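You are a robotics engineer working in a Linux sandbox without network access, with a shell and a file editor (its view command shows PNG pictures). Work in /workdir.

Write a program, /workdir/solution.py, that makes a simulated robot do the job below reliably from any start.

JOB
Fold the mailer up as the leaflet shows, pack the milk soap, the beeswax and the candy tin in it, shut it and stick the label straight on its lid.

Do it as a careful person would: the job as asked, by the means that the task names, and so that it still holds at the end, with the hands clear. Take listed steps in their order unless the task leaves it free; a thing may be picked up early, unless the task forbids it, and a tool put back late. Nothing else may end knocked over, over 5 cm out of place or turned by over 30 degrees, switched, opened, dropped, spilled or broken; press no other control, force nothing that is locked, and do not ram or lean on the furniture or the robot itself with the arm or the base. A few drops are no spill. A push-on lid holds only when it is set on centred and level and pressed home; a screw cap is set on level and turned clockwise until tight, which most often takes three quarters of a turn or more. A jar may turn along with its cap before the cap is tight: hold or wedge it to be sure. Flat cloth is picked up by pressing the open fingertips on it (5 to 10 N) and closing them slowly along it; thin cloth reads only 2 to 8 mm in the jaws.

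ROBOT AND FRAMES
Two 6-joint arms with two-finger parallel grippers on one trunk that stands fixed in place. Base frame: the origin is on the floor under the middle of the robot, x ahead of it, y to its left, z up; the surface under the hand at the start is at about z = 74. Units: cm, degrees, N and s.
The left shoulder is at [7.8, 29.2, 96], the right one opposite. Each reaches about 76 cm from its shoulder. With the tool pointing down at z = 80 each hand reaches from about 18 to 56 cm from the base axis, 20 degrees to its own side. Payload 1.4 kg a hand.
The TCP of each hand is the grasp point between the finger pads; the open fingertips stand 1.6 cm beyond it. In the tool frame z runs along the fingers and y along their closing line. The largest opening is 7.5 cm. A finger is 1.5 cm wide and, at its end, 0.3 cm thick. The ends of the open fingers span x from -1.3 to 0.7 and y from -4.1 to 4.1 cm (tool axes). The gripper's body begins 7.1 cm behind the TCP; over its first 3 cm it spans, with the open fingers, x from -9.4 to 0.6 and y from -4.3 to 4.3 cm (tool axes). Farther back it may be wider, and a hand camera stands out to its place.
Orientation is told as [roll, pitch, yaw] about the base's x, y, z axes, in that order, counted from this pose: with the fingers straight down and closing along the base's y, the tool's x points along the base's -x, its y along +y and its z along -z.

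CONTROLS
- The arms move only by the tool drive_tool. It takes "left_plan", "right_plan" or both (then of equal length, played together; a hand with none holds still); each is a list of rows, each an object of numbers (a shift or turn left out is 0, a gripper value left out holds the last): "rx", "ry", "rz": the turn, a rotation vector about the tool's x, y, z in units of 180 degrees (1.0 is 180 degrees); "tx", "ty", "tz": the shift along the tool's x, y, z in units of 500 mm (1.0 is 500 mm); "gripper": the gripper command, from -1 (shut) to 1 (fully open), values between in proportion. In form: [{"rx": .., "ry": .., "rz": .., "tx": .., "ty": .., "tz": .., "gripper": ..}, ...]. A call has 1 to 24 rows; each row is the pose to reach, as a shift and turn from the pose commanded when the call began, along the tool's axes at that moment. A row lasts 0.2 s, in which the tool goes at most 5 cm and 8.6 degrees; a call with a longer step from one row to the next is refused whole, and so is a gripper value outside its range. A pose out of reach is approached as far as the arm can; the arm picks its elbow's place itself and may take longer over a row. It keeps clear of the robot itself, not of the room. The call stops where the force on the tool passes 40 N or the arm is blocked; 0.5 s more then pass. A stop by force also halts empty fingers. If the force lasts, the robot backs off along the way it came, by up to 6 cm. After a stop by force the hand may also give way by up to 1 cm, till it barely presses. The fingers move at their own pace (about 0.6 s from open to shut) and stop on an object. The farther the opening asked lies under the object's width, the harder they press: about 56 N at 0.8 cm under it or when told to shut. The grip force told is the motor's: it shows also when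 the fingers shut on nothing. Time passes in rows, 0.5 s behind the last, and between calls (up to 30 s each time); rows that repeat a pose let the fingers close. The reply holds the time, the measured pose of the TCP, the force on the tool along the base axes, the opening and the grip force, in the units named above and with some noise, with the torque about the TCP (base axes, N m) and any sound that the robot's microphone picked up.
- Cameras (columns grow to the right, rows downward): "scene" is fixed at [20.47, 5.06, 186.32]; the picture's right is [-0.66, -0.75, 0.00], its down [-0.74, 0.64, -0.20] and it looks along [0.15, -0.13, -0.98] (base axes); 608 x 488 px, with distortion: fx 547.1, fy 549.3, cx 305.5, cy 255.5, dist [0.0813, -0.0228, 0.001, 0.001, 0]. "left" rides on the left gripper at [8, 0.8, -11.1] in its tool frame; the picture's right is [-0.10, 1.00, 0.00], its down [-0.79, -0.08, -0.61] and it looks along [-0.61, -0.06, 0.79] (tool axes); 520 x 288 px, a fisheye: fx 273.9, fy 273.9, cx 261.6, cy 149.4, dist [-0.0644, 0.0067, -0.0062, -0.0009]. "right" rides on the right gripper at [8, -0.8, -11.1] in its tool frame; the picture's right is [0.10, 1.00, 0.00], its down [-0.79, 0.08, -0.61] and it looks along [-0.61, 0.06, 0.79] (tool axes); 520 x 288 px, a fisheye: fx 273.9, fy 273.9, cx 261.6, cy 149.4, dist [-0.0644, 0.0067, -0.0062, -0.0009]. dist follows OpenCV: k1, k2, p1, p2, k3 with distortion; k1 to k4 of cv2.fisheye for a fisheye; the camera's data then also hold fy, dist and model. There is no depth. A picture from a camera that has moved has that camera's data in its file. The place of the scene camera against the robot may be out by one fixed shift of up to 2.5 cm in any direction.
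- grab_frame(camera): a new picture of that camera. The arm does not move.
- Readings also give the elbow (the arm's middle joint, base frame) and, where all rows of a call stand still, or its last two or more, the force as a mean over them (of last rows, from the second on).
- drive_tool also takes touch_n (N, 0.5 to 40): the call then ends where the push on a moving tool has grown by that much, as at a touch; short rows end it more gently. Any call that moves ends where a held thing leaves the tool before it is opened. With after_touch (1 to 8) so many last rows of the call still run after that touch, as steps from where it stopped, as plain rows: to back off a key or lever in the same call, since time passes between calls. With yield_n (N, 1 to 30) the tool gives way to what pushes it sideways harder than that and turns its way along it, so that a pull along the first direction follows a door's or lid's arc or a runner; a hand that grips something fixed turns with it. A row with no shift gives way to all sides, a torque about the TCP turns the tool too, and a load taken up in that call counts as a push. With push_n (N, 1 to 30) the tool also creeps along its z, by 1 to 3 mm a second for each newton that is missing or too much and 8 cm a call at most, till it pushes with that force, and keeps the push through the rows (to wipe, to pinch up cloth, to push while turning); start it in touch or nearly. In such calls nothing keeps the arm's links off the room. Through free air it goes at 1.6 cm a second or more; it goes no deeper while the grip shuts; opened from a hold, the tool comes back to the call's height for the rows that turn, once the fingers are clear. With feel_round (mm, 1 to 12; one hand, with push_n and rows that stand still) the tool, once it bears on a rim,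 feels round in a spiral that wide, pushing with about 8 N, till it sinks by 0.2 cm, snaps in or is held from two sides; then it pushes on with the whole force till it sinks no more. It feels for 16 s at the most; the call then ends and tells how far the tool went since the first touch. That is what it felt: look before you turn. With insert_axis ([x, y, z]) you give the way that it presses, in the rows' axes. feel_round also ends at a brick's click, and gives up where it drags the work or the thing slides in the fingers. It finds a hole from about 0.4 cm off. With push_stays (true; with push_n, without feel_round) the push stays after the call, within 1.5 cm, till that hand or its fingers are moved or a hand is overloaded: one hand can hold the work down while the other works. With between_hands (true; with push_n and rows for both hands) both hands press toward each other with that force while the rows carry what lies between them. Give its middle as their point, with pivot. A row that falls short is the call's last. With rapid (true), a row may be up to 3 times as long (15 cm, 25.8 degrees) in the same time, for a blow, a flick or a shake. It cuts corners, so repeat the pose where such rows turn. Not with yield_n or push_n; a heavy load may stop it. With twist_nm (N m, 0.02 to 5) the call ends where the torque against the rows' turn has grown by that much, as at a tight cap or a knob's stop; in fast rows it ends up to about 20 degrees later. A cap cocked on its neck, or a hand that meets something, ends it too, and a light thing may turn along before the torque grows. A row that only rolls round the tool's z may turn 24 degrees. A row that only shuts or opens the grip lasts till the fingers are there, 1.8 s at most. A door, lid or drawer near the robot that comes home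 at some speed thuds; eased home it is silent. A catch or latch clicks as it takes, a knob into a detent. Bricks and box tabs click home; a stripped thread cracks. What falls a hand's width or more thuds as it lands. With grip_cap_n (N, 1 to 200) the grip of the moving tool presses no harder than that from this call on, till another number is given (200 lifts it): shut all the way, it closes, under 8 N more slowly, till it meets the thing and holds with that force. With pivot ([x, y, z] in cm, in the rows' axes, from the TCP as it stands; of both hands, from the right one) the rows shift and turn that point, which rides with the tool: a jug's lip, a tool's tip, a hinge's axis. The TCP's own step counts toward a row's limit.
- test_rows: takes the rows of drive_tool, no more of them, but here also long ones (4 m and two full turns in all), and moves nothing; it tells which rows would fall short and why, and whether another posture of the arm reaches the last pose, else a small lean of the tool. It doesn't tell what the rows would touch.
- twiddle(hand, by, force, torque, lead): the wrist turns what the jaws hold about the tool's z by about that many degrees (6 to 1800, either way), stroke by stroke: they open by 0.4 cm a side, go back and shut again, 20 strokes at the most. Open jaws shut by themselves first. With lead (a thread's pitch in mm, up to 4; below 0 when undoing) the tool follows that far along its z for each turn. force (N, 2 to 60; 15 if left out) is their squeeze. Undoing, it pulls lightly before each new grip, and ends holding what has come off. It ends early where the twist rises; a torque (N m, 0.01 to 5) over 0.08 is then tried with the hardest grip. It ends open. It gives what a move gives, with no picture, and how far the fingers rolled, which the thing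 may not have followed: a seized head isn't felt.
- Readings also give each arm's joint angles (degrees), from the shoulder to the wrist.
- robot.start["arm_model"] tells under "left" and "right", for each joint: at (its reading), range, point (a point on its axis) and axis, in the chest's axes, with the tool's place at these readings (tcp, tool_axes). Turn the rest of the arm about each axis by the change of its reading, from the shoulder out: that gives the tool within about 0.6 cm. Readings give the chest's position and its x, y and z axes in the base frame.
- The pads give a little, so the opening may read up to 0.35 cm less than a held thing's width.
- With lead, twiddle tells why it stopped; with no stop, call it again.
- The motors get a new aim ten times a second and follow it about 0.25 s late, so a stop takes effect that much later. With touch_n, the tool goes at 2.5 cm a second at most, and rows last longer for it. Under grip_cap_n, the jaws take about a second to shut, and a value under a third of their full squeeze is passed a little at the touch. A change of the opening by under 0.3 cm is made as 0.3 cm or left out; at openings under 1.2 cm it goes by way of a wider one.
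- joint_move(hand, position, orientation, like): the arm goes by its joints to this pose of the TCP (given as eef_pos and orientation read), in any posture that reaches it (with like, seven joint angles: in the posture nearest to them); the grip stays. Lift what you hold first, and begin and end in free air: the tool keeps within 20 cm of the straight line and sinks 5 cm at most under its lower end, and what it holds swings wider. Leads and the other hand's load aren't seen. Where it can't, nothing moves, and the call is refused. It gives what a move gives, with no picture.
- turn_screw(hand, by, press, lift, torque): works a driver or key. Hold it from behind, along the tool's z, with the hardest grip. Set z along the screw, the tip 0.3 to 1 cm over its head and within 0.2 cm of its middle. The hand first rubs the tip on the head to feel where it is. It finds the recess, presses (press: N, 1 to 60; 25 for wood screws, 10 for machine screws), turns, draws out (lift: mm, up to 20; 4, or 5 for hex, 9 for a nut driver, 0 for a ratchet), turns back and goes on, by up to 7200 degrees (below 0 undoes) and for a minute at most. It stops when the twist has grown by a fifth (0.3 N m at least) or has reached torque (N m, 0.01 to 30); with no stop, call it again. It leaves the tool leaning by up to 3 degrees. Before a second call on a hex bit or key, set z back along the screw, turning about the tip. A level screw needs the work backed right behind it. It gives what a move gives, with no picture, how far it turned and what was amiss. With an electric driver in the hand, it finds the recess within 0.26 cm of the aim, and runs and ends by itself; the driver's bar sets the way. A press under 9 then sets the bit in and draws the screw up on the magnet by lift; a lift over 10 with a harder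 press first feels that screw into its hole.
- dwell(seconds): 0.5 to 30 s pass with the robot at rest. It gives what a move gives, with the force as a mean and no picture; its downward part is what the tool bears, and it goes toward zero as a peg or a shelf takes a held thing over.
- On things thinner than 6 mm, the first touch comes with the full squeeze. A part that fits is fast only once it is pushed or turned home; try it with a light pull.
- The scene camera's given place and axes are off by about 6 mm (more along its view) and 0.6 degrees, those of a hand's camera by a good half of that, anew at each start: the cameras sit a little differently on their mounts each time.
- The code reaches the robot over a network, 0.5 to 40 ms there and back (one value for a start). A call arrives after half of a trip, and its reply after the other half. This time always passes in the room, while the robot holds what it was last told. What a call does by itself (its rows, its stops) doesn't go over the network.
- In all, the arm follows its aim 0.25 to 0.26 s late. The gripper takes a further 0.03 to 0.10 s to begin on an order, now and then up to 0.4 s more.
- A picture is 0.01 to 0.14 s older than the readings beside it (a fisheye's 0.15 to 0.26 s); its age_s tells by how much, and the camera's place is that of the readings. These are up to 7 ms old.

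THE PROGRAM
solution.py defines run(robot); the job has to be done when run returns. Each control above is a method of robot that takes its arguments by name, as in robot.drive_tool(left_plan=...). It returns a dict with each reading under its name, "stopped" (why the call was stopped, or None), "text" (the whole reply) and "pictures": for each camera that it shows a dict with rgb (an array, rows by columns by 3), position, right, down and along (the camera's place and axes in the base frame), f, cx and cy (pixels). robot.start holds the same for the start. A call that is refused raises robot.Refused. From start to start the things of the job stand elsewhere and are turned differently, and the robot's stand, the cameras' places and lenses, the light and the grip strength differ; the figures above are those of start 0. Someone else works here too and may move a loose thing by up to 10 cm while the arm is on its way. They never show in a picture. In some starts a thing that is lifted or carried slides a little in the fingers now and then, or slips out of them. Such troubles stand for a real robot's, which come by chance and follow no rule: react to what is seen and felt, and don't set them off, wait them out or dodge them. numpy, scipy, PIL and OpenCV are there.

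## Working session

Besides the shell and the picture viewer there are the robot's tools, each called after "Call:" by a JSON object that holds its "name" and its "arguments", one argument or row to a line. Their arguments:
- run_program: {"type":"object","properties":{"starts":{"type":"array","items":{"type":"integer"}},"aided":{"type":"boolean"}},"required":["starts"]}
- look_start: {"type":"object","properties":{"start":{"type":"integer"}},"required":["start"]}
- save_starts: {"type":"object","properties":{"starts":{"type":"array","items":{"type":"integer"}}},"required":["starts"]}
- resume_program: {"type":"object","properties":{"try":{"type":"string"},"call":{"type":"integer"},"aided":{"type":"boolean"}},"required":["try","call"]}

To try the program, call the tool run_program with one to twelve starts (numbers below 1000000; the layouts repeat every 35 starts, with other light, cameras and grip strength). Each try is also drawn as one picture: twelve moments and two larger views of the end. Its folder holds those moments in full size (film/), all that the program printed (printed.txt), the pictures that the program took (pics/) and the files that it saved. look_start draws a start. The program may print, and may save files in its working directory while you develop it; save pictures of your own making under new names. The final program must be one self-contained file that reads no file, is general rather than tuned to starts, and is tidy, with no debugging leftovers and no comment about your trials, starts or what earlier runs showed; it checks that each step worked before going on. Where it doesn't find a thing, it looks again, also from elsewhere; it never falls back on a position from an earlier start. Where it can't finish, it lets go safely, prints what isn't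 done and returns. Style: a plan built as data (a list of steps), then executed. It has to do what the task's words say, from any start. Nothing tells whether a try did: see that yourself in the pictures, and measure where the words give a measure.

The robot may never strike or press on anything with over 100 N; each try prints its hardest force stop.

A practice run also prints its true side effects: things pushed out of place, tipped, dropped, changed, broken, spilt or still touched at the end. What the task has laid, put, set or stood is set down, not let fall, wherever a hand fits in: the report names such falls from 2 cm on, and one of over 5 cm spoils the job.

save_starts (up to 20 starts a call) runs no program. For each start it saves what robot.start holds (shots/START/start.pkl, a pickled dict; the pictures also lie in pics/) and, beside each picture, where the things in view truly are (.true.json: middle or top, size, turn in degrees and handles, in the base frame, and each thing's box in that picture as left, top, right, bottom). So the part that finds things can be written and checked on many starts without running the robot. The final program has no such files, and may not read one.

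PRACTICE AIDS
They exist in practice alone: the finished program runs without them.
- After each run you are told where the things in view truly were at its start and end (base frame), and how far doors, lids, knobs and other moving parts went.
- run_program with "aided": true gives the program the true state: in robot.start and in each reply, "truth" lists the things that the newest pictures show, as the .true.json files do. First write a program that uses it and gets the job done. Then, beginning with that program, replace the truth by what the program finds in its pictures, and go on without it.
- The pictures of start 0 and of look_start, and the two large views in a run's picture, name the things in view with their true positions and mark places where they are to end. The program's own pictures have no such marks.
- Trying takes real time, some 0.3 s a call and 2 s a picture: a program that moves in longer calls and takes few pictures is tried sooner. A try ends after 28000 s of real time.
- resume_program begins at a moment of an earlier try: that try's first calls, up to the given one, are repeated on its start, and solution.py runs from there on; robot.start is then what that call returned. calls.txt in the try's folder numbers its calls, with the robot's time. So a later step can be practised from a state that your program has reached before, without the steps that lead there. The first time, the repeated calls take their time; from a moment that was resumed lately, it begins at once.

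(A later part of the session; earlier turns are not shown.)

```bash
cd /workdir; rm -f tools/exp.py; cut -c1-150 runs/057_start0/trace.txt | sed -n '2,12p;32,75p'
```

```text
 879 #409    l [-3.5  6.9  6.4] err[ 0.1 -0.3  0.4] F[-1  1  3] w0.0 g43 | M[43.5 -3.9  0. ] t0 Rw 3 
 883 #410    l [-3.2  6.4  7.4] err[0. 0. 0.] F[1 0 0] w0.0 g43 | M[43.5 -3.9  0. ] t0 Rw 3 
 883 #410 PROBE slow 1N/row to 15 stopped in row 15 (left hand): the arm was blocked (hand on 
 884 #411    l [-3.5  6.9  7.9] err[-0.4  0.3 -1.2] F[ 0 -1 -2] w0.0 g43 | M[43.5 -3.9  0. ] t0 Rw 3 
 888 #413    l [-3.5  6.9  6.4] err[-0.1 -0.1  0. ] F[-2  3 12] w0.0 g43 | M[43.5 -3.9  0. ] t0 Rw 3 
 888 #413 PROBE to 8 hold 6 ok 7.2 cm 14.2 deg
 889 #414    l [-3.5  6.9  6.4] err[-0.2 -0.1 -0.1] F[-2  3 14] w0.0 g43 | M[43.5 -3.9  0. ] t0 Rw 3 
 889 #414 PROBE single row 10 ok 8.8 cm 17.5 deg
 889 #415    l [-3.5  6.9  6.4] err[-0.1  0.  -0.2] F[-1  1 14] w0.0 g43 | M[43.5 -3.9  0. ] t0 Rw 3 
 889 #415 PROBE single row 12 ok 10.5 cm 20.9 deg
 891 #416    l [-3.3  6.6  7.3] err[0. 0. 0.] F[-1  0  0] w0.0 g43 | M[43.5 -3.9  0. ] t0 Rw 3 
 939 #440    l [-5.8  8.   9.6] err[-0.1 -0.1  0.1] F[ 1 -1 -2] w1.42 g0 | M[43.6 -3.7  0. ] t0 Lw 88 lid 40 Rw 88 
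 942 #441    l [-6.  12.5  9.5] err[-0.  -0.  -0.1] F[0 0 3] w0.0 g43 | M[43.6 -3.7  0. ] t0 Lw 88 lid 40 Rw 88 
 946 #442    l [-3.5  6.9  6.4] err[-0.2 -0.1 -0.1] F[-3  2 13] w0.0 g42 | M[43.7 -3.7  0. ] t0 Lw 89 lid 40 Rw 88 
 948 #443    r [-6.3  0.  17.4] err[-0.5 -0.3 -0.3] F[4 0 2] w6.0 g0 | M[43.4 -3.9 -2. ] t0 Lw 89 lid 47 Rw 88 tuck 10 
 949 #444    r [-7.1 -0.  16.1] err[-0.4 -0.3 -0.5] F[3 0 5] w6.0 g0 | M[43.4 -3.9 -2. ] t0 Lw 89 lid 47 Rw 88 tuck 26 
 950 #445    r [-7.4 -0.  14.9] err[-0.2 -0.4 -0.6] F[-1 -1  4] w6.0 g0 | M[43.4 -3.9 -2. ] t0 Lw 89 lid 47 Rw 88 tuck 41 
 952 #446    r [-7.4  0.  13.6] err[-0.1 -0.4 -0.8] F[-1 -1  3] w6.02 g0 | M[43.4 -3.9 -2. ] t0 Lw 89 lid 47 Rw 88 tuck 57 
 953 #447    r [-7.   0.  12.4] err[ 0.1 -0.5 -0.4] F[-4 -2  4] w5.74 g1 | M[43.4 -3.9 -2. ] t0 Lw 89 lid 47 Rw 88 tuck 68 
 954 #448    r [-6.2 -0.  11.4] err[ 0.5 -0.5 -0.5] F[-4 -2  2] w6.07 g1 | M[43.4 -3.9 -2. ] t0 Lw 89 lid 49 Rw 88 tuck 85 
 955 #449    r [-5.3 -0.  10.7] err[ 0.7 -0.6 -0.5] F[0 0 2] w5.52 g1 | M[43.5 -3.9 -2. ] t0 Lw 88 lid 48 Rw 88 tuck 103 
 956 #450    r [-4.   0.  10.2] err[ 0.7 -0.6  0.1] F[-1  0  3] w4.73 g1 | M[43.5 -3.9 -2. ] t0 Lw 88 lid 46 Rw 88 tuck 118 
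 958 #451    r [-3.   0.  10.2] err[-0.2 -0.4  0. ] F[ 1 -1  3] w4.08 g3 | M[43.5 -3.9 -2. ] t0 Lw 88 lid 46 Rw 88 tuck 123 
 961 #452    l [-4. 16. 10.] err[0.  0.1 0.1] F[ 0 -1 -2] w0.0 g43 | M[43.5 -3.9 -2. ] t0 Lw 88 lid 46 Rw 88 tuck 123 
 966 #453    travel l [21.6 45.6 99. ] | M[43.5 -3.9 -2. ] t0 Lw 88 lid 46 Rw 88 tuck 123
 967 #454    r [-3.2 -0.   9.7] err[-0.1 -0.4  0.1] F[-3 -1  6] w4.08 g3 | M[43.5 -3.9 -2. ] t0 Lw 88 lid 48 Rw 88 tuck 124 
 968 #455    r [-3.5  0.   8.9] err[-0.1 -0.3  0.1] F[-1 -1  4] w4.08 g4 | M[43.5 -3.9 -2. ] t0 Lw 88 lid 53 Rw 88 tuck 125 
 969 #456    r [-3.8 -0.   8.1] err[-0.1 -0.3 -0. ] F[0 0 5] w4.2 g3 | M[43.6 -3.9 -2. ] t0 Lw 88 lid 59 Rw 88 tuck 123 
 970 #457    r [-4.   0.   7.4] err[-0.1 -0.3 -0. ] F[2 0 3] w4.3 g3 | M[43.7 -3.9 -2. ] t0 Lw 88 lid 63 Rw 88 tuck 122 
 972 #458    r [-4.   0.   6.7] err[-0.1 -0.3 -0.1] F[-1 -2  6] w4.3 g4 | M[43.7 -3.9 -2. ] t0 Lw 89 lid 68 Rw 89 tuck 122 
 974 #459    r [-0.9  0.   8.9] err[ 0.1 -0.5 -0.5] F[0 0 4] w4.32 g4 | M[43.6 -3.9 -2. ] t0 Lw 89 lid 75 Rw 89 tuck 112 
 975 #460    r [-1.   0.   8.4] err[ 0.1 -0.5 -0.6] F[0 1 3] w4.63 g1 | M[43.5 -3.9 -2. ] t0 Lw 89 lid 80 Rw 89 tuck 98 
 977 #461    r [-1.1  0.   8. ] err[-0.1 -0.7 -0.8] F[-1  0  3] w5.95 g1 | M[43.  -4.1 -4. ] t0 Lw 89 lid 85 Rw 89 tuck 94 
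 978 #462    r [-1.2  0.   7.2] err[ 0.2 -0.7 -0.4] F[-1  0  4] w7.39 g1 | M[43.1 -4.1 -4. ] t0 Lw 89 lid 89 Rw 89 tuck 91 
 979 #463    r [-1.2 -0.   6.8] err[ 0.2 -0.7 -0.2] F[ 1 -1  9] w7.37 g0 | M[43.1 -4.1 -4. ] t0 Lw 89 lid 91 Rw 89 tuck 88 
 980 #464    r [-1.2 -0.   6.8] err[-0.  -0.8 -0.4] F[-2 -1 14] w7.39 g0 | M[43.1 -4.1 -4. ] t0 Lw 89 lid 91 Rw 89 tuck 88 
 982 #465    r [-1.2 -0.  10.8] err[ 0.1 -0.4 -0.3] F[ 1  1 -1] w7.39 g0 | M[43.1 -4.1 -4. ] t0 Lw 89 lid 91 Rw 89 tuck 88 
 988 #466    travel r [ 21.6 -45.6  99. ] | M[43.1 -4.1 -4. ] t0 Lw 89 lid 91 Rw 89 tuck 88
 993 #467    travel r [ 43.  -23.   90.7] | M[43.1 -4.1 -4. ] t0 Lw 89 lid 91 Rw 89 tuck 88
 999 #470    travel r [ 21.6 -45.6  99. ] | M[43.1 -4.1 -4. ] t0 Lw 89 lid 91 Rw 89 tuck 88
 999 #471  LOOK [43.5 -4.  -4.4] Lw 75 lid 85 Rw 90 tuck 91 | d [ 0.4  0.1 -0.4] M[43.1 -4.1 -4. ] t0 Lw 89 lid 91 Rw 89 tuck 88
 999 #471 TROUBLE the wings and the flap are not all inside the box | M[43.1 -4.1 -4. ] t0 Lw 89 lid 91 Rw 89 tuck 88
1002 #475    travel l [21.6 45.6 99. ] | M[43.1 -4.1 -4. ] t0 Lw 89 lid 91 Rw 89 tuck 88
1003 #476    travel r [ 21.6 -45.6  99. ] | M[43.1 -4.1 -4. ] t0 Lw 89 lid 91 Rw 89 tuck 88
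1008 #477    travel r [ 42.6 -23.3  90.7] | M[43.1 -4.1 -4. ] t0 Lw 89 lid 91 Rw 89 tuck 88
1014 #480    travel r [ 21.6 -45.6  99. ] | M[43.1 -4.1 -4. ] t0 Lw 89 lid 91 Rw 89 tuck 88
1014 #481  LOOK [43.5 -4.  -4.4] Lw 76 lid 84 Rw 90 tuck 92 | d [ 0.4  0.1 -0.4] M[43.1 -4.1 -4. ] t0 Lw 89 lid 91 Rw 89 tuck 88
1014 #481 STEP 24 place the box for closing
1014 #481 STEP 25 shut the lid with its wings and its flap inside
1020 #482    travel r [43.3 -4.  86.2] | M[43.1 -4.1 -4. ] t0 Lw 89 lid 91 Rw 89 tuck 88
1023 #484    r [-1.2 -0.   7.2] err[-1.2 -1.4 -0.8] F[ 1 -1 11] w7.37 g0 | M[43.1 -4.1 -4. ] t0 Lw 89 lid 91 Rw 89 tuck 88 
1024 #485    r [-1.2 -0.   6.8] err[-1.2 -1.4 -0.3] F[-1 -2 12] w7.34 g0 | M[43.1 -4.1 -4. ] t0 Lw 89 lid 92 Rw 89 tuck 88 
1026 #486    r [-1.2 -0.   6.8] err[-1.3 -1.4 -0.5] F[-1 -2 19] w7.34 g0 | M[43.1 -4.1 -4. ] t0 Lw 89 lid 92 Rw 89 tuck 88 
1027 #487    r [-1.2 -0.  10.8] err[ 0.2 -0.3 -0. ] F[ 0  0 -1] w7.39 g0 | M[43.1 -4.1 -4. ] t0 Lw 89 lid 92 Rw 89 tuck 88 
1033 #488    travel r [ 21.6 -45.6  99. ] | M[43.1 -4.1 -4. ] t0 Lw 89 lid 92 Rw 89 tuck 88
```

```bash
cd /workdir; cat src/60_vision.py
```

```text
# ---------------------------------------------------------------- seeing

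CELL = 0.5
GRID = np.stack(np.meshgrid(np.arange(10, 100, CELL), np.arange(-80, 80, CELL), [TABLE],
                            indexing='ij'), -1)[:, :, 0]
Shape = namedtuple('Shape', 'points tangents normals')
RIMS = [trace_outline(panel.outline, 0.8) for panel in PANELS.values()]
RIM_POINTS, RIM_TANGENTS, RIM_CORNERS = map(np.concatenate, zip(*RIMS))
RIM_PANEL = np.repeat(np.arange(len(RIMS)), [len(rim[0]) for rim in RIMS])
RIM_SPLITS = np.flatnonzero(np.diff(RIM_PANEL)) + 1


def ramp(value, zero, one):
    return np.clip((value - zero) / (one - zero), 0, 1)


def mailer_shape(site, angles):
    placed, (turn, origin) = fold_panels(angles), frame(site)
    axes, shifts = map(np.array, zip(*[placed[name] for name in PANELS]))
    axes, shifts = (turn @ axes)[RIM_PANEL], (shifts @ turn.T + origin)[RIM_PANEL]
    return Shape(apply(axes, RIM_POINTS) + shifts, apply(axes, RIM_TANGENTS), axes[..., 2])


def camera_pose(data):
    axes = np.stack([data['right'], data['down'], data['along']], -1)
    return np.array(data['position'], float), Rotation.from_matrix(axes).as_matrix()


class Picture:
    """A picture with its camera's pose. Colours are log ratios against the table's green, so
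    that the light and the camera's cast drop out: `red` and `blue` to green, and `light`."""

    def __init__(self, data, position, axes):
        self.lens, self.position, self.axes = data, position, axes
        rgb = cv2.GaussianBlur(data['rgb'].astype(np.float32), (0, 0), 0.8) + 4
        red, green, blue = np.moveaxis(np.log(rgb), -1, 0)
        tones = np.stack([red - green, blue - green, green], -1)
        table = self.table_tone(tones)
        self.red, self.blue, self.light = np.moveaxis(tones - table, -1, 0)
        self.warmth = rgb[..., 0] - np.exp(table[0] - table[1] + 0.28) * rgb[..., 2]
        lit, grey = ramp(self.light, -1.3, -0.9), ramp(self.red + self.blue, 0.12, 0.2)
        brown = self.red - self.blue
        self.green = lit * (1 - grey) * ramp(self.red, 0.16, 0.1) * ramp(self.blue, -0.26, -0.18)
        self.white = grey * ramp(self.light, 0.08, 0.2) * ramp(self.blue, -0.13, -0.07)
        self.card = lit * ramp(brown, 0.28, 0.38) * ramp(self.blue, -0.04, -0.1)
        self.evidence = self.card - self.green - 0.3 * self.white

    def table_tone(self, tones):
        seen = self.sample(tones, GRID[30:130:3, 60:-60:3], np.nan).reshape(-1, 3)
        seen = seen[(seen[:, 0] < 0) & (seen[:, 2] > 3.2)]
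        if len(seen) < 20:
            raise Trouble('the table is not in view')
        tone = np.median(seen[seen[:, 0] <= np.percentile(seen[:, 0], 60)], 0)
        for _ in range(4):
            near = norm((seen - tone) / [0.08, 0.08, 0.5])
            tone = np.median(seen[near <= max(1.2, near.min())], 0)
        return tone

    def project(self, points):
        x, y, z = np.moveaxis((points - self.position) @ self.axes, -1, 0)
        lens, k = self.lens, self.lens['dist']
        if lens['model'] == 'fisheye':
            radius = np.hypot(x, y) + 1e-9
            angle = np.arctan2(radius, z)
            scale = angle / radius * np.polyval([*k[3::-1], 1], np.minimum(angle, 1.25) ** 2)
            u, v = x * scale, y * scale
        else:
            x, y = x / z, y / z
            r2 = np.minimum(x * x + y * y, 1)
            scale = np.polyval([k[4], k[1], k[0], 1], r2) + 2 * (k[2] * y + k[3] * x)
            u, v = x * scale + k[3] * r2, y * scale + k[2] * r2
        return np.stack([lens['f'] * u + lens['cx'], lens['fy'] * v + lens['cy']], -1)

    @staticmethod
    def at_pixels(image, pixels, outside=0.0):
        return cv2.remap(image.astype(np.float32, copy=False), pixels.astype(np.float32), None,
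                         cv2.INTER_LINEAR, borderValue=[outside] * 4)

    def sample(self, image, points, outside=0.0):
        return self.at_pixels(image, self.project(points), outside)

    def margin(self, points):
        """How many pixels inside the picture's border the points lie."""
        pixels = self.project(points)
        return np.minimum(pixels, self.red.shape[::-1] - pixels).min(-1)

    def mask(self, polygons):
        mask = np.zeros(self.red.shape, np.uint8)
        for pixels in polygons:
            cv2.fillPoly(mask, [np.round(pixels * 16).astype(np.int32)], 1, shift=4)
        return mask

    def keep_to_table(self, room):
        """The floor has the colour of card, so what lies beyond the table's rim says nothing."""
        rim = trace_outline([(room.near + 0.5, room.right), (110, room.right), (110, room.left),
                             (room.near + 0.5, room.left)], 3.0)[0] + TABLE * UP
        self.evidence *= self.mask([self.project(rim)])

    def silhouette(self, shape):
        return self.mask(np.split(self.project(shape.points), RIM_SPLITS))

    def overlap(self, shape):
        return float(np.sum(self.evidence, where=self.silhouette(shape) > 0))

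    def edges(self, shape, reach):
        """Pair the shape's outline with the card's edges found within so many pixels of it:
        rim indices, shifts onto the card's face, the edges' pixels and their normals."""
        pixels, mask = self.project(shape.points), self.silhouette(shape)
        normals = unit(self.project(shape.points + 0.1 * shape.tangents) - pixels) @ [[0, 1], [-1, 0]]
        behind, before = self.at_pixels(mask, pixels[:, None] + [[-3], [3]] * normals[:, None]).T
        index = np.flatnonzero((abs(behind - before) > 0.8) & ~RIM_CORNERS)
        if not len(index):
            return index, np.zeros((0, 3)), np.zeros((0, 2)), np.zeros((0, 2))
        normals = normals[index] * np.sign(behind - before)[index, None]
        lift = shape.normals[index] * CARD / 2
        moved = self.project(shape.points[index] + lift) - pixels[index]
        outward = np.sign(dot(moved, normals))[:, None]
        pixels, offsets = pixels[index] + outward * moved, np.arange(-reach - 3, reach + 3.1, 0.5)
        lines = pixels[:, None] + offsets[:, None] * normals[:, None]
        warmth, evidence = self.at_pixels(self.warmth, lines), self.at_pixels(self.evidence, lines)
        drop = warmth[:, 3:-7] - warmth[:, 7:-3]
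        a, b, c, offsets = drop[:, :-2], drop[:, 1:-1], drop[:, 2:], offsets[6:-6]
        peak = (b > 6) & (b > a) & (b >= c) & (evidence[:, :-12] > 0.5) & (evidence[:, 12:] < -0.2)
        best = np.arange(len(b)), np.argmax(b * peak * (1 - 0.3 * abs(offsets) / reach), 1)
        a, b, c, good = a[best], b[best], c[best], peak[best]
        found = offsets[best[1]] + 0.25 * (a - c) / np.minimum(a - 2 * b + c, -1e-6)
        return (index[good], (outward * lift)[good], (pixels + found[:, None] * normals)[good],
                normals[good])


def align(pictures, shape_of, prior, reaches, start=None):
    """Fit the parameters of a shape to the edges in the pictures. Gives them, their information
    and how many points of the outline lie on an edge."""
    x = np.zeros(len(prior)) if start is None else start
    for reach in reaches:
        pairs = [picture.edges(shape_of(x), reach) for picture in pictures]

        def misses(x):
            points = shape_of(x).points
            return np.concatenate([dot(picture.project(points[index] + lift) - pixels, normals)
                                   for picture, (index, lift, pixels, normals)
                                   in zip(pictures, pairs)])

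        x, information = fit(misses, prior, max(0.7, reach / 4), x, 2)
    return x, information, int(np.sum(abs(misses(x)) < 1.2))


def locate_mailer(pictures, site, angles, free=()):
    """The mailer's site, the angles of the `free` creases, and the share of its silhouette that
    the pictures gainsay. The search starts from what is expected."""
    def state(x):
        return site + x[:3], {**angles, **{name: angles.get(name, 0) + change
                                           for name, change in zip(free, x[3:])}}

    def score(x):
        shape = mailer_shape(*state(x))
        return sum(picture.overlap(shape) for picture in pictures) - abs(x[3:]).sum()

    x = climb(score, np.zeros(3 + len(free)), [2, 2, 4] + len(free) * [0], 3)[0]
    for names in 2 * [('lid', name) if name == 'tuck' else (name,) for name in free]:
        sweep = list(product(*[np.arange(0, 121, 15) - angles.get(name, 0) for name in names]))
        trials = np.tile(x, (len(sweep) + 1, 1))
        trials[1:, [3 + free.index(name) for name in names]] = sweep
        x = max(trials, key=score)
    x = climb(score, x, [1, 1, 2] + len(free) * [8], 3)[0]
    settled = x.copy()
    x = settled + align(pictures, lambda change: mailer_shape(*state(settled + change)),
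                        [0.5, 0.5, 1.5] + len(free) * [2.0], (4, 3, 2))[0]
    shape = mailer_shape(*state(x))
    inside = np.concatenate([picture.evidence[cv2.erode(picture.silhouette(shape), None) > 0]
                             for picture in pictures])
    return *state(x), (np.sum(inside < -0.5) + 50) / (np.sum(abs(inside) > 0.5) + 50)


def search_mailer(picture, site, angles):
    """The likeliest site of a mailer that has been pushed or turned a good way."""
    if not angles:
        return find_blank(picture)[0]
    changes = product(range(-12, 13, 4), range(-12, 13, 4), range(-40, 41, 20))
    return site + max(changes, key=lambda change: picture.overlap(mailer_shape(site + change, angles)))


def resect(picture, site, prior):
    """The shift and turn, about the site, that take the flat blank to where the picture shows
    it; their information; and the number of edge points that agree."""
    flat, centre = mailer_shape(site, FLAT), frame(site)[1]

    def shape_of(x):
        turn = rot(x[3:])
        return Shape((flat.points - centre) @ turn.T + centre + x[:3], flat.tangents @ turn.T,
                     flat.normals @ turn.T)

    x = climb(lambda x: picture.overlap(shape_of(x)), np.zeros(6), [2, 2, 1, 0, 0, 4], 3)[0]
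    return align([picture], shape_of, prior, (12, 8, 5, 3, 3), x)


def seat_scene_camera(picture, site):
    """The blank's site, and the pose of the fixed camera set right by the blank's known size.
    What this camera then shows is the room's frame; the arms are calibrated to it."""
    x, _, agreeing = resect(picture, site, [5, 5, 2.5, 0.4, 0.4, 10])
    site = site + x[[0, 1, 5]]
    centre, back = frame(site)[1], rot(np.r_[x[3:5], 0]).T
    return site, (back @ (picture.position - centre - x[2] * UP) + centre, back @ picture.axes), agreeing


def best_placement(evidence, outlines, bearings, margin=0.0):
    """The site at which outlines cover the most evidence, given on the grid, and its mean there
    less that in a margin round them."""
    size = int((max(norm(np.array(outline)).max() for outline in outlines) + margin) / CELL) + 2
    best = -np.inf, None
    for angle in bearings:
        inside = np.zeros((2 * size + 1,) * 2, np.float32)
        for outline in outlines:
            cells = np.array(outline) @ rot(angle * UP)[:2, :2].T / CELL + size
            cv2.fillPoly(inside, [np.round(cells[:, ::-1] * 16).astype(np.int32)], 1, shift=4)
        around = cv2.dilate(inside, None, iterations=int(margin / CELL)) - inside
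        stencil = inside / inside.sum() - around / max(around.sum(), 1)
        scores = cv2.filter2D(evidence, -1, stencil, borderType=cv2.BORDER_CONSTANT)
        cell = np.unravel_index(scores.argmax(), scores.shape)
        best = max(best, (scores[cell], (*GRID[cell][:2], angle)), key=lambda pair: pair[0])
    return np.array(best[1]), best[0]


def find_blank(picture):
    outlines = [panel.outline for panel in PANELS.values()]
    return best_placement(picture.sample(picture.evidence, GRID), outlines, range(-180, 180, 5))


def find_table(picture, room):
    green = ndimage.binary_opening(picture.sample(picture.green, GRID) > 0.5, np.ones((3, 3)))
    rows, columns = (np.flatnonzero(green.sum(axis) * CELL > 8) for axis in (1, 0))
    if not (len(rows) and len(columns)):
        raise Trouble('the table is not in view')
    room.near, (room.right, room.left) = GRID[rows[0], 0, 0], GRID[0, columns[[0, -1]], 1]


def find_leaflet(picture, room, blank):
    """The leaflet is the largest pale patch at the back of the table; fit a line to its foot."""
    covered = cv2.dilate(picture.silhouette(mailer_shape(blank, FLAT)), None, iterations=4)
    pale = picture.sample((1 - picture.green) * (picture.light > 0) * (1 - covered), GRID) > 0.5
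    pale &= (abs(GRID[..., 0] - room.near - 49) < 11) & (abs(GRID[..., 1]) < 45)
    patches, count = ndimage.label(ndimage.binary_opening(pale, np.ones((2, 5))))
    if count:
        patch = patches == 1 + np.bincount(patches.ravel())[1:].argmax()
        x, y = np.where(patch, GRID[..., 0], np.inf).min(0), GRID[0, :, 1]
        x, y = x[x < x.min() + 8] - CELL / 2, y[x < x.min() + 8]
        line = fit(lambda k: np.median(x) + k[0] + k[1] * (y - y.mean()) - x, [5, 1], 0.4)[0]
        room.leaflet = np.array([np.median(x) + line[0], y.mean(), line[1]])


def footprint(length, width):
    """The outline of a thing that is round where length and width are the same."""
    if length == width:
        return heading(np.arange(0, 360, 20.0))[:, :2] * length / 2
    return np.array([(1, 1), (1, -1), (-1, -1), (-1, 1)]) * [length / 2, width / 2]


def fit_face(picture, evidence, outline, heights, site):
    """Refine the site of a thing so that its outline at these heights takes in the most evidence."""
    rim = trace_outline(outline, 1.5)[0]
    points = np.concatenate([rim + height * UP for height in heights])

    def score(site):
        hull = cv2.convexHull(picture.project(at_site(site, points)).astype(np.float32))
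        return np.sum(evidence, where=picture.mask([hull[:, 0]]) > 0)

    return climb(score, site, [0.8, 0.8, 8], 5)[0]


def item_colour(picture, name, table_light=-np.inf):
    red, blue = picture.red, picture.blue
    if name == 'candy tin':
        return ramp(red + blue, 0.42, 0.52) * ramp(red, 0.28, 0.38) * ramp(picture.light, -1.8, -1.4)
    if name == 'beeswax':
        return ramp(blue, -0.36, -0.46) * ramp(red + blue, 0, -0.1)
    return picture.green * ramp(picture.light - table_light, 0.12, 0.25)


def find_item(picture, name, where):
    """The site of an item within the cells `where` of the grid, or None. The soap is a paler
    green than the table round it; the others have their own colour round a white print."""
    item = ITEMS[name]
    top, outline = GRID + item.height * UP, footprint(item.length, item.width)
    light = picture.sample(picture.light * picture.green, top)
    background = cv2.medianBlur(np.uint8(np.clip(128 + 100 * light, 0, 255)), 35) / 100 - 1.28
    colour = picture.sample(item_colour(picture, name), top)
    printed = (1 - picture.green) * (1 - picture.card) * ramp(picture.light, -0.8, -0.5)
    if name == 'milk soap':
        colour *= ramp(light - background, 0.12, 0.25)
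    else:
        framed = cv2.dilate(colour, np.ones((11, 11), np.uint8)) * picture.sample(printed, top)
        colour = np.maximum(colour, 0.7 * framed)
    bearings = [0] if item.length == item.width else range(-90, 90, 10)
    site, score = best_placement(colour * where, [outline], bearings, 1.0)
    if score < 0.35:
        return None
    cell = np.unravel_index(norm(GRID[..., :2] - site[:2]).argmin(), where.shape)
    own = item_colour(picture, name, background[cell])
    evidence = 2 * own - np.maximum(own, picture.green + picture.card)
    if name == 'milk soap':
        return fit_face(picture, evidence, outline, [item.height], site)
    return fit_face(picture, evidence + 0.3 * printed, outline, [0.3, item.height], site)


def shows_in_box(picture, name, site):
    floor = np.array(list(product(np.arange(-5, 5.1, CELL), np.arange(-8, 8.1, CELL), [1.8])))
    return picture.sample(item_colour(picture, name), at_site(site, floor)[None]).sum() * CELL ** 2 > 3


def find_label(picture, where):
    """The site of the label on its dark feeder, its x pointing from the free end to the feeder."""
    top, outline = GRID + FEEDER_SIZE[2] * UP, footprint(*LABEL_SIZE)
    white = cv2.morphologyEx(picture.sample(picture.white, top), cv2.MORPH_CLOSE, np.ones((4, 4)))
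    dark = picture.sample(ramp(picture.light, -0.3, -0.6), top)
    beside_dark = cv2.blur(dark, (25, 25)) > 0.12
    site, score = best_placement(white * (where & beside_dark), [outline], range(-90, 90, 10), 1.5)
    if score < 0.45:
        return None
    evidence = 2 * ramp(picture.light, -0.1, 0.3) * (1 - picture.green) - 1
    site = fit_face(picture, evidence, outline, [FEEDER_SIZE[2]], site)
    ends = at_site(site, np.array([[(k * 7, y, FEEDER_SIZE[2]) for y in range(-4, 5)]
                                   for k in (1, -1)]))
    ahead, behind = picture.sample(picture.light, ends).mean(1)
    return site if ahead < behind else site + [0, 0, 180]


def fit_label(picture, site, axes, middle):
    """How the label is shifted and turned from where it should be in a plane, which is given in
    the frame of a site; None if it is not there."""
    shares = np.linspace(-0.49, 0.49, 50)
    spots = np.stack(np.meshgrid(shares, shares, 0), -1)[:, :, 0] * [*LABEL_SIZE, 0]
    evidence = picture.white - picture.card - picture.green

    def plainness(change):
        points = (spots @ rot(change[2] * UP).T + change * [1, 1, 0]) @ axes.T + middle
        return picture.sample(evidence, at_site(site, points)).mean()

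    change, plain = climb(plainness, ZERO, [0.8, 0.8, 8], 5)
    return change if plain > 0.4 and norm(change / [4, 4, 60]) < 1 else None


# A hand camera's sight of the flat blank: the joint readings, the blank's place and turn in the
# camera's axes, its middle in the room, and the weights of a miss.
Sight = namedtuple('Sight', 'q place turn centre weights')
ERROR_SPREAD = [1.5, 2, 2, 4, 2, 4, 1.5, 1.5, 1, 1, 1] + 3 * [0.5] + 3 * [0.4]


def sight_of_blank(data, pose, q, room):
    picture = Picture(data, *pose)
    picture.keep_to_table(room)
    x, information, agreeing = resect(picture, room.site, 3 * [3] + 3 * [6])
    if agreeing < 50:
        return None
    centre = frame(room.site)[1]
    spread = np.linalg.inv(information) + np.diag(3 * [0.1 ** 2] + 3 * [0.2 ** 2])
    return Sight(q, (centre + x[:3] - picture.position) @ picture.axes, picture.axes.T @ rot(x[3:]),
                 centre, np.linalg.inv(np.linalg.cholesky(spread)))


def calibrate(arm, sights):
    """Set the arm's error from its sights; gives how many of them bear it out."""
    q, place, turn, centre, weights = map(np.array, zip(*sights))

    def misses(error):
        position, axes = arm.camera(q, error)
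        return apply(weights, np.c_[position + apply(axes, place) - centre,
                                    turn_between(np.eye(3), axes @ turn)])

    for scale in (np.inf, 6, 2.5):
        arm.error = fit(lambda error: misses(error).ravel(), ERROR_SPREAD, scale, arm.error, 3)[0]
    return int(np.sum(norm(misses(arm.error)) < 5))
```

```bash
cd /workdir; wc -l src/*.py; ls runs | tail -8
```

```text
   135 src/10_base.py
   154 src/20_arm.py
   103 src/30_mailer.py
   609 src/40_scripts.py
   436 src/50_planner.py
   371 src/60_vision.py
   147 src/70_robot.py
   558 src/80_job.py
  2513 total
053_start6
053_start7
053_start8
053_start9
054_start0
055_start0
056_start0
057_start0
```

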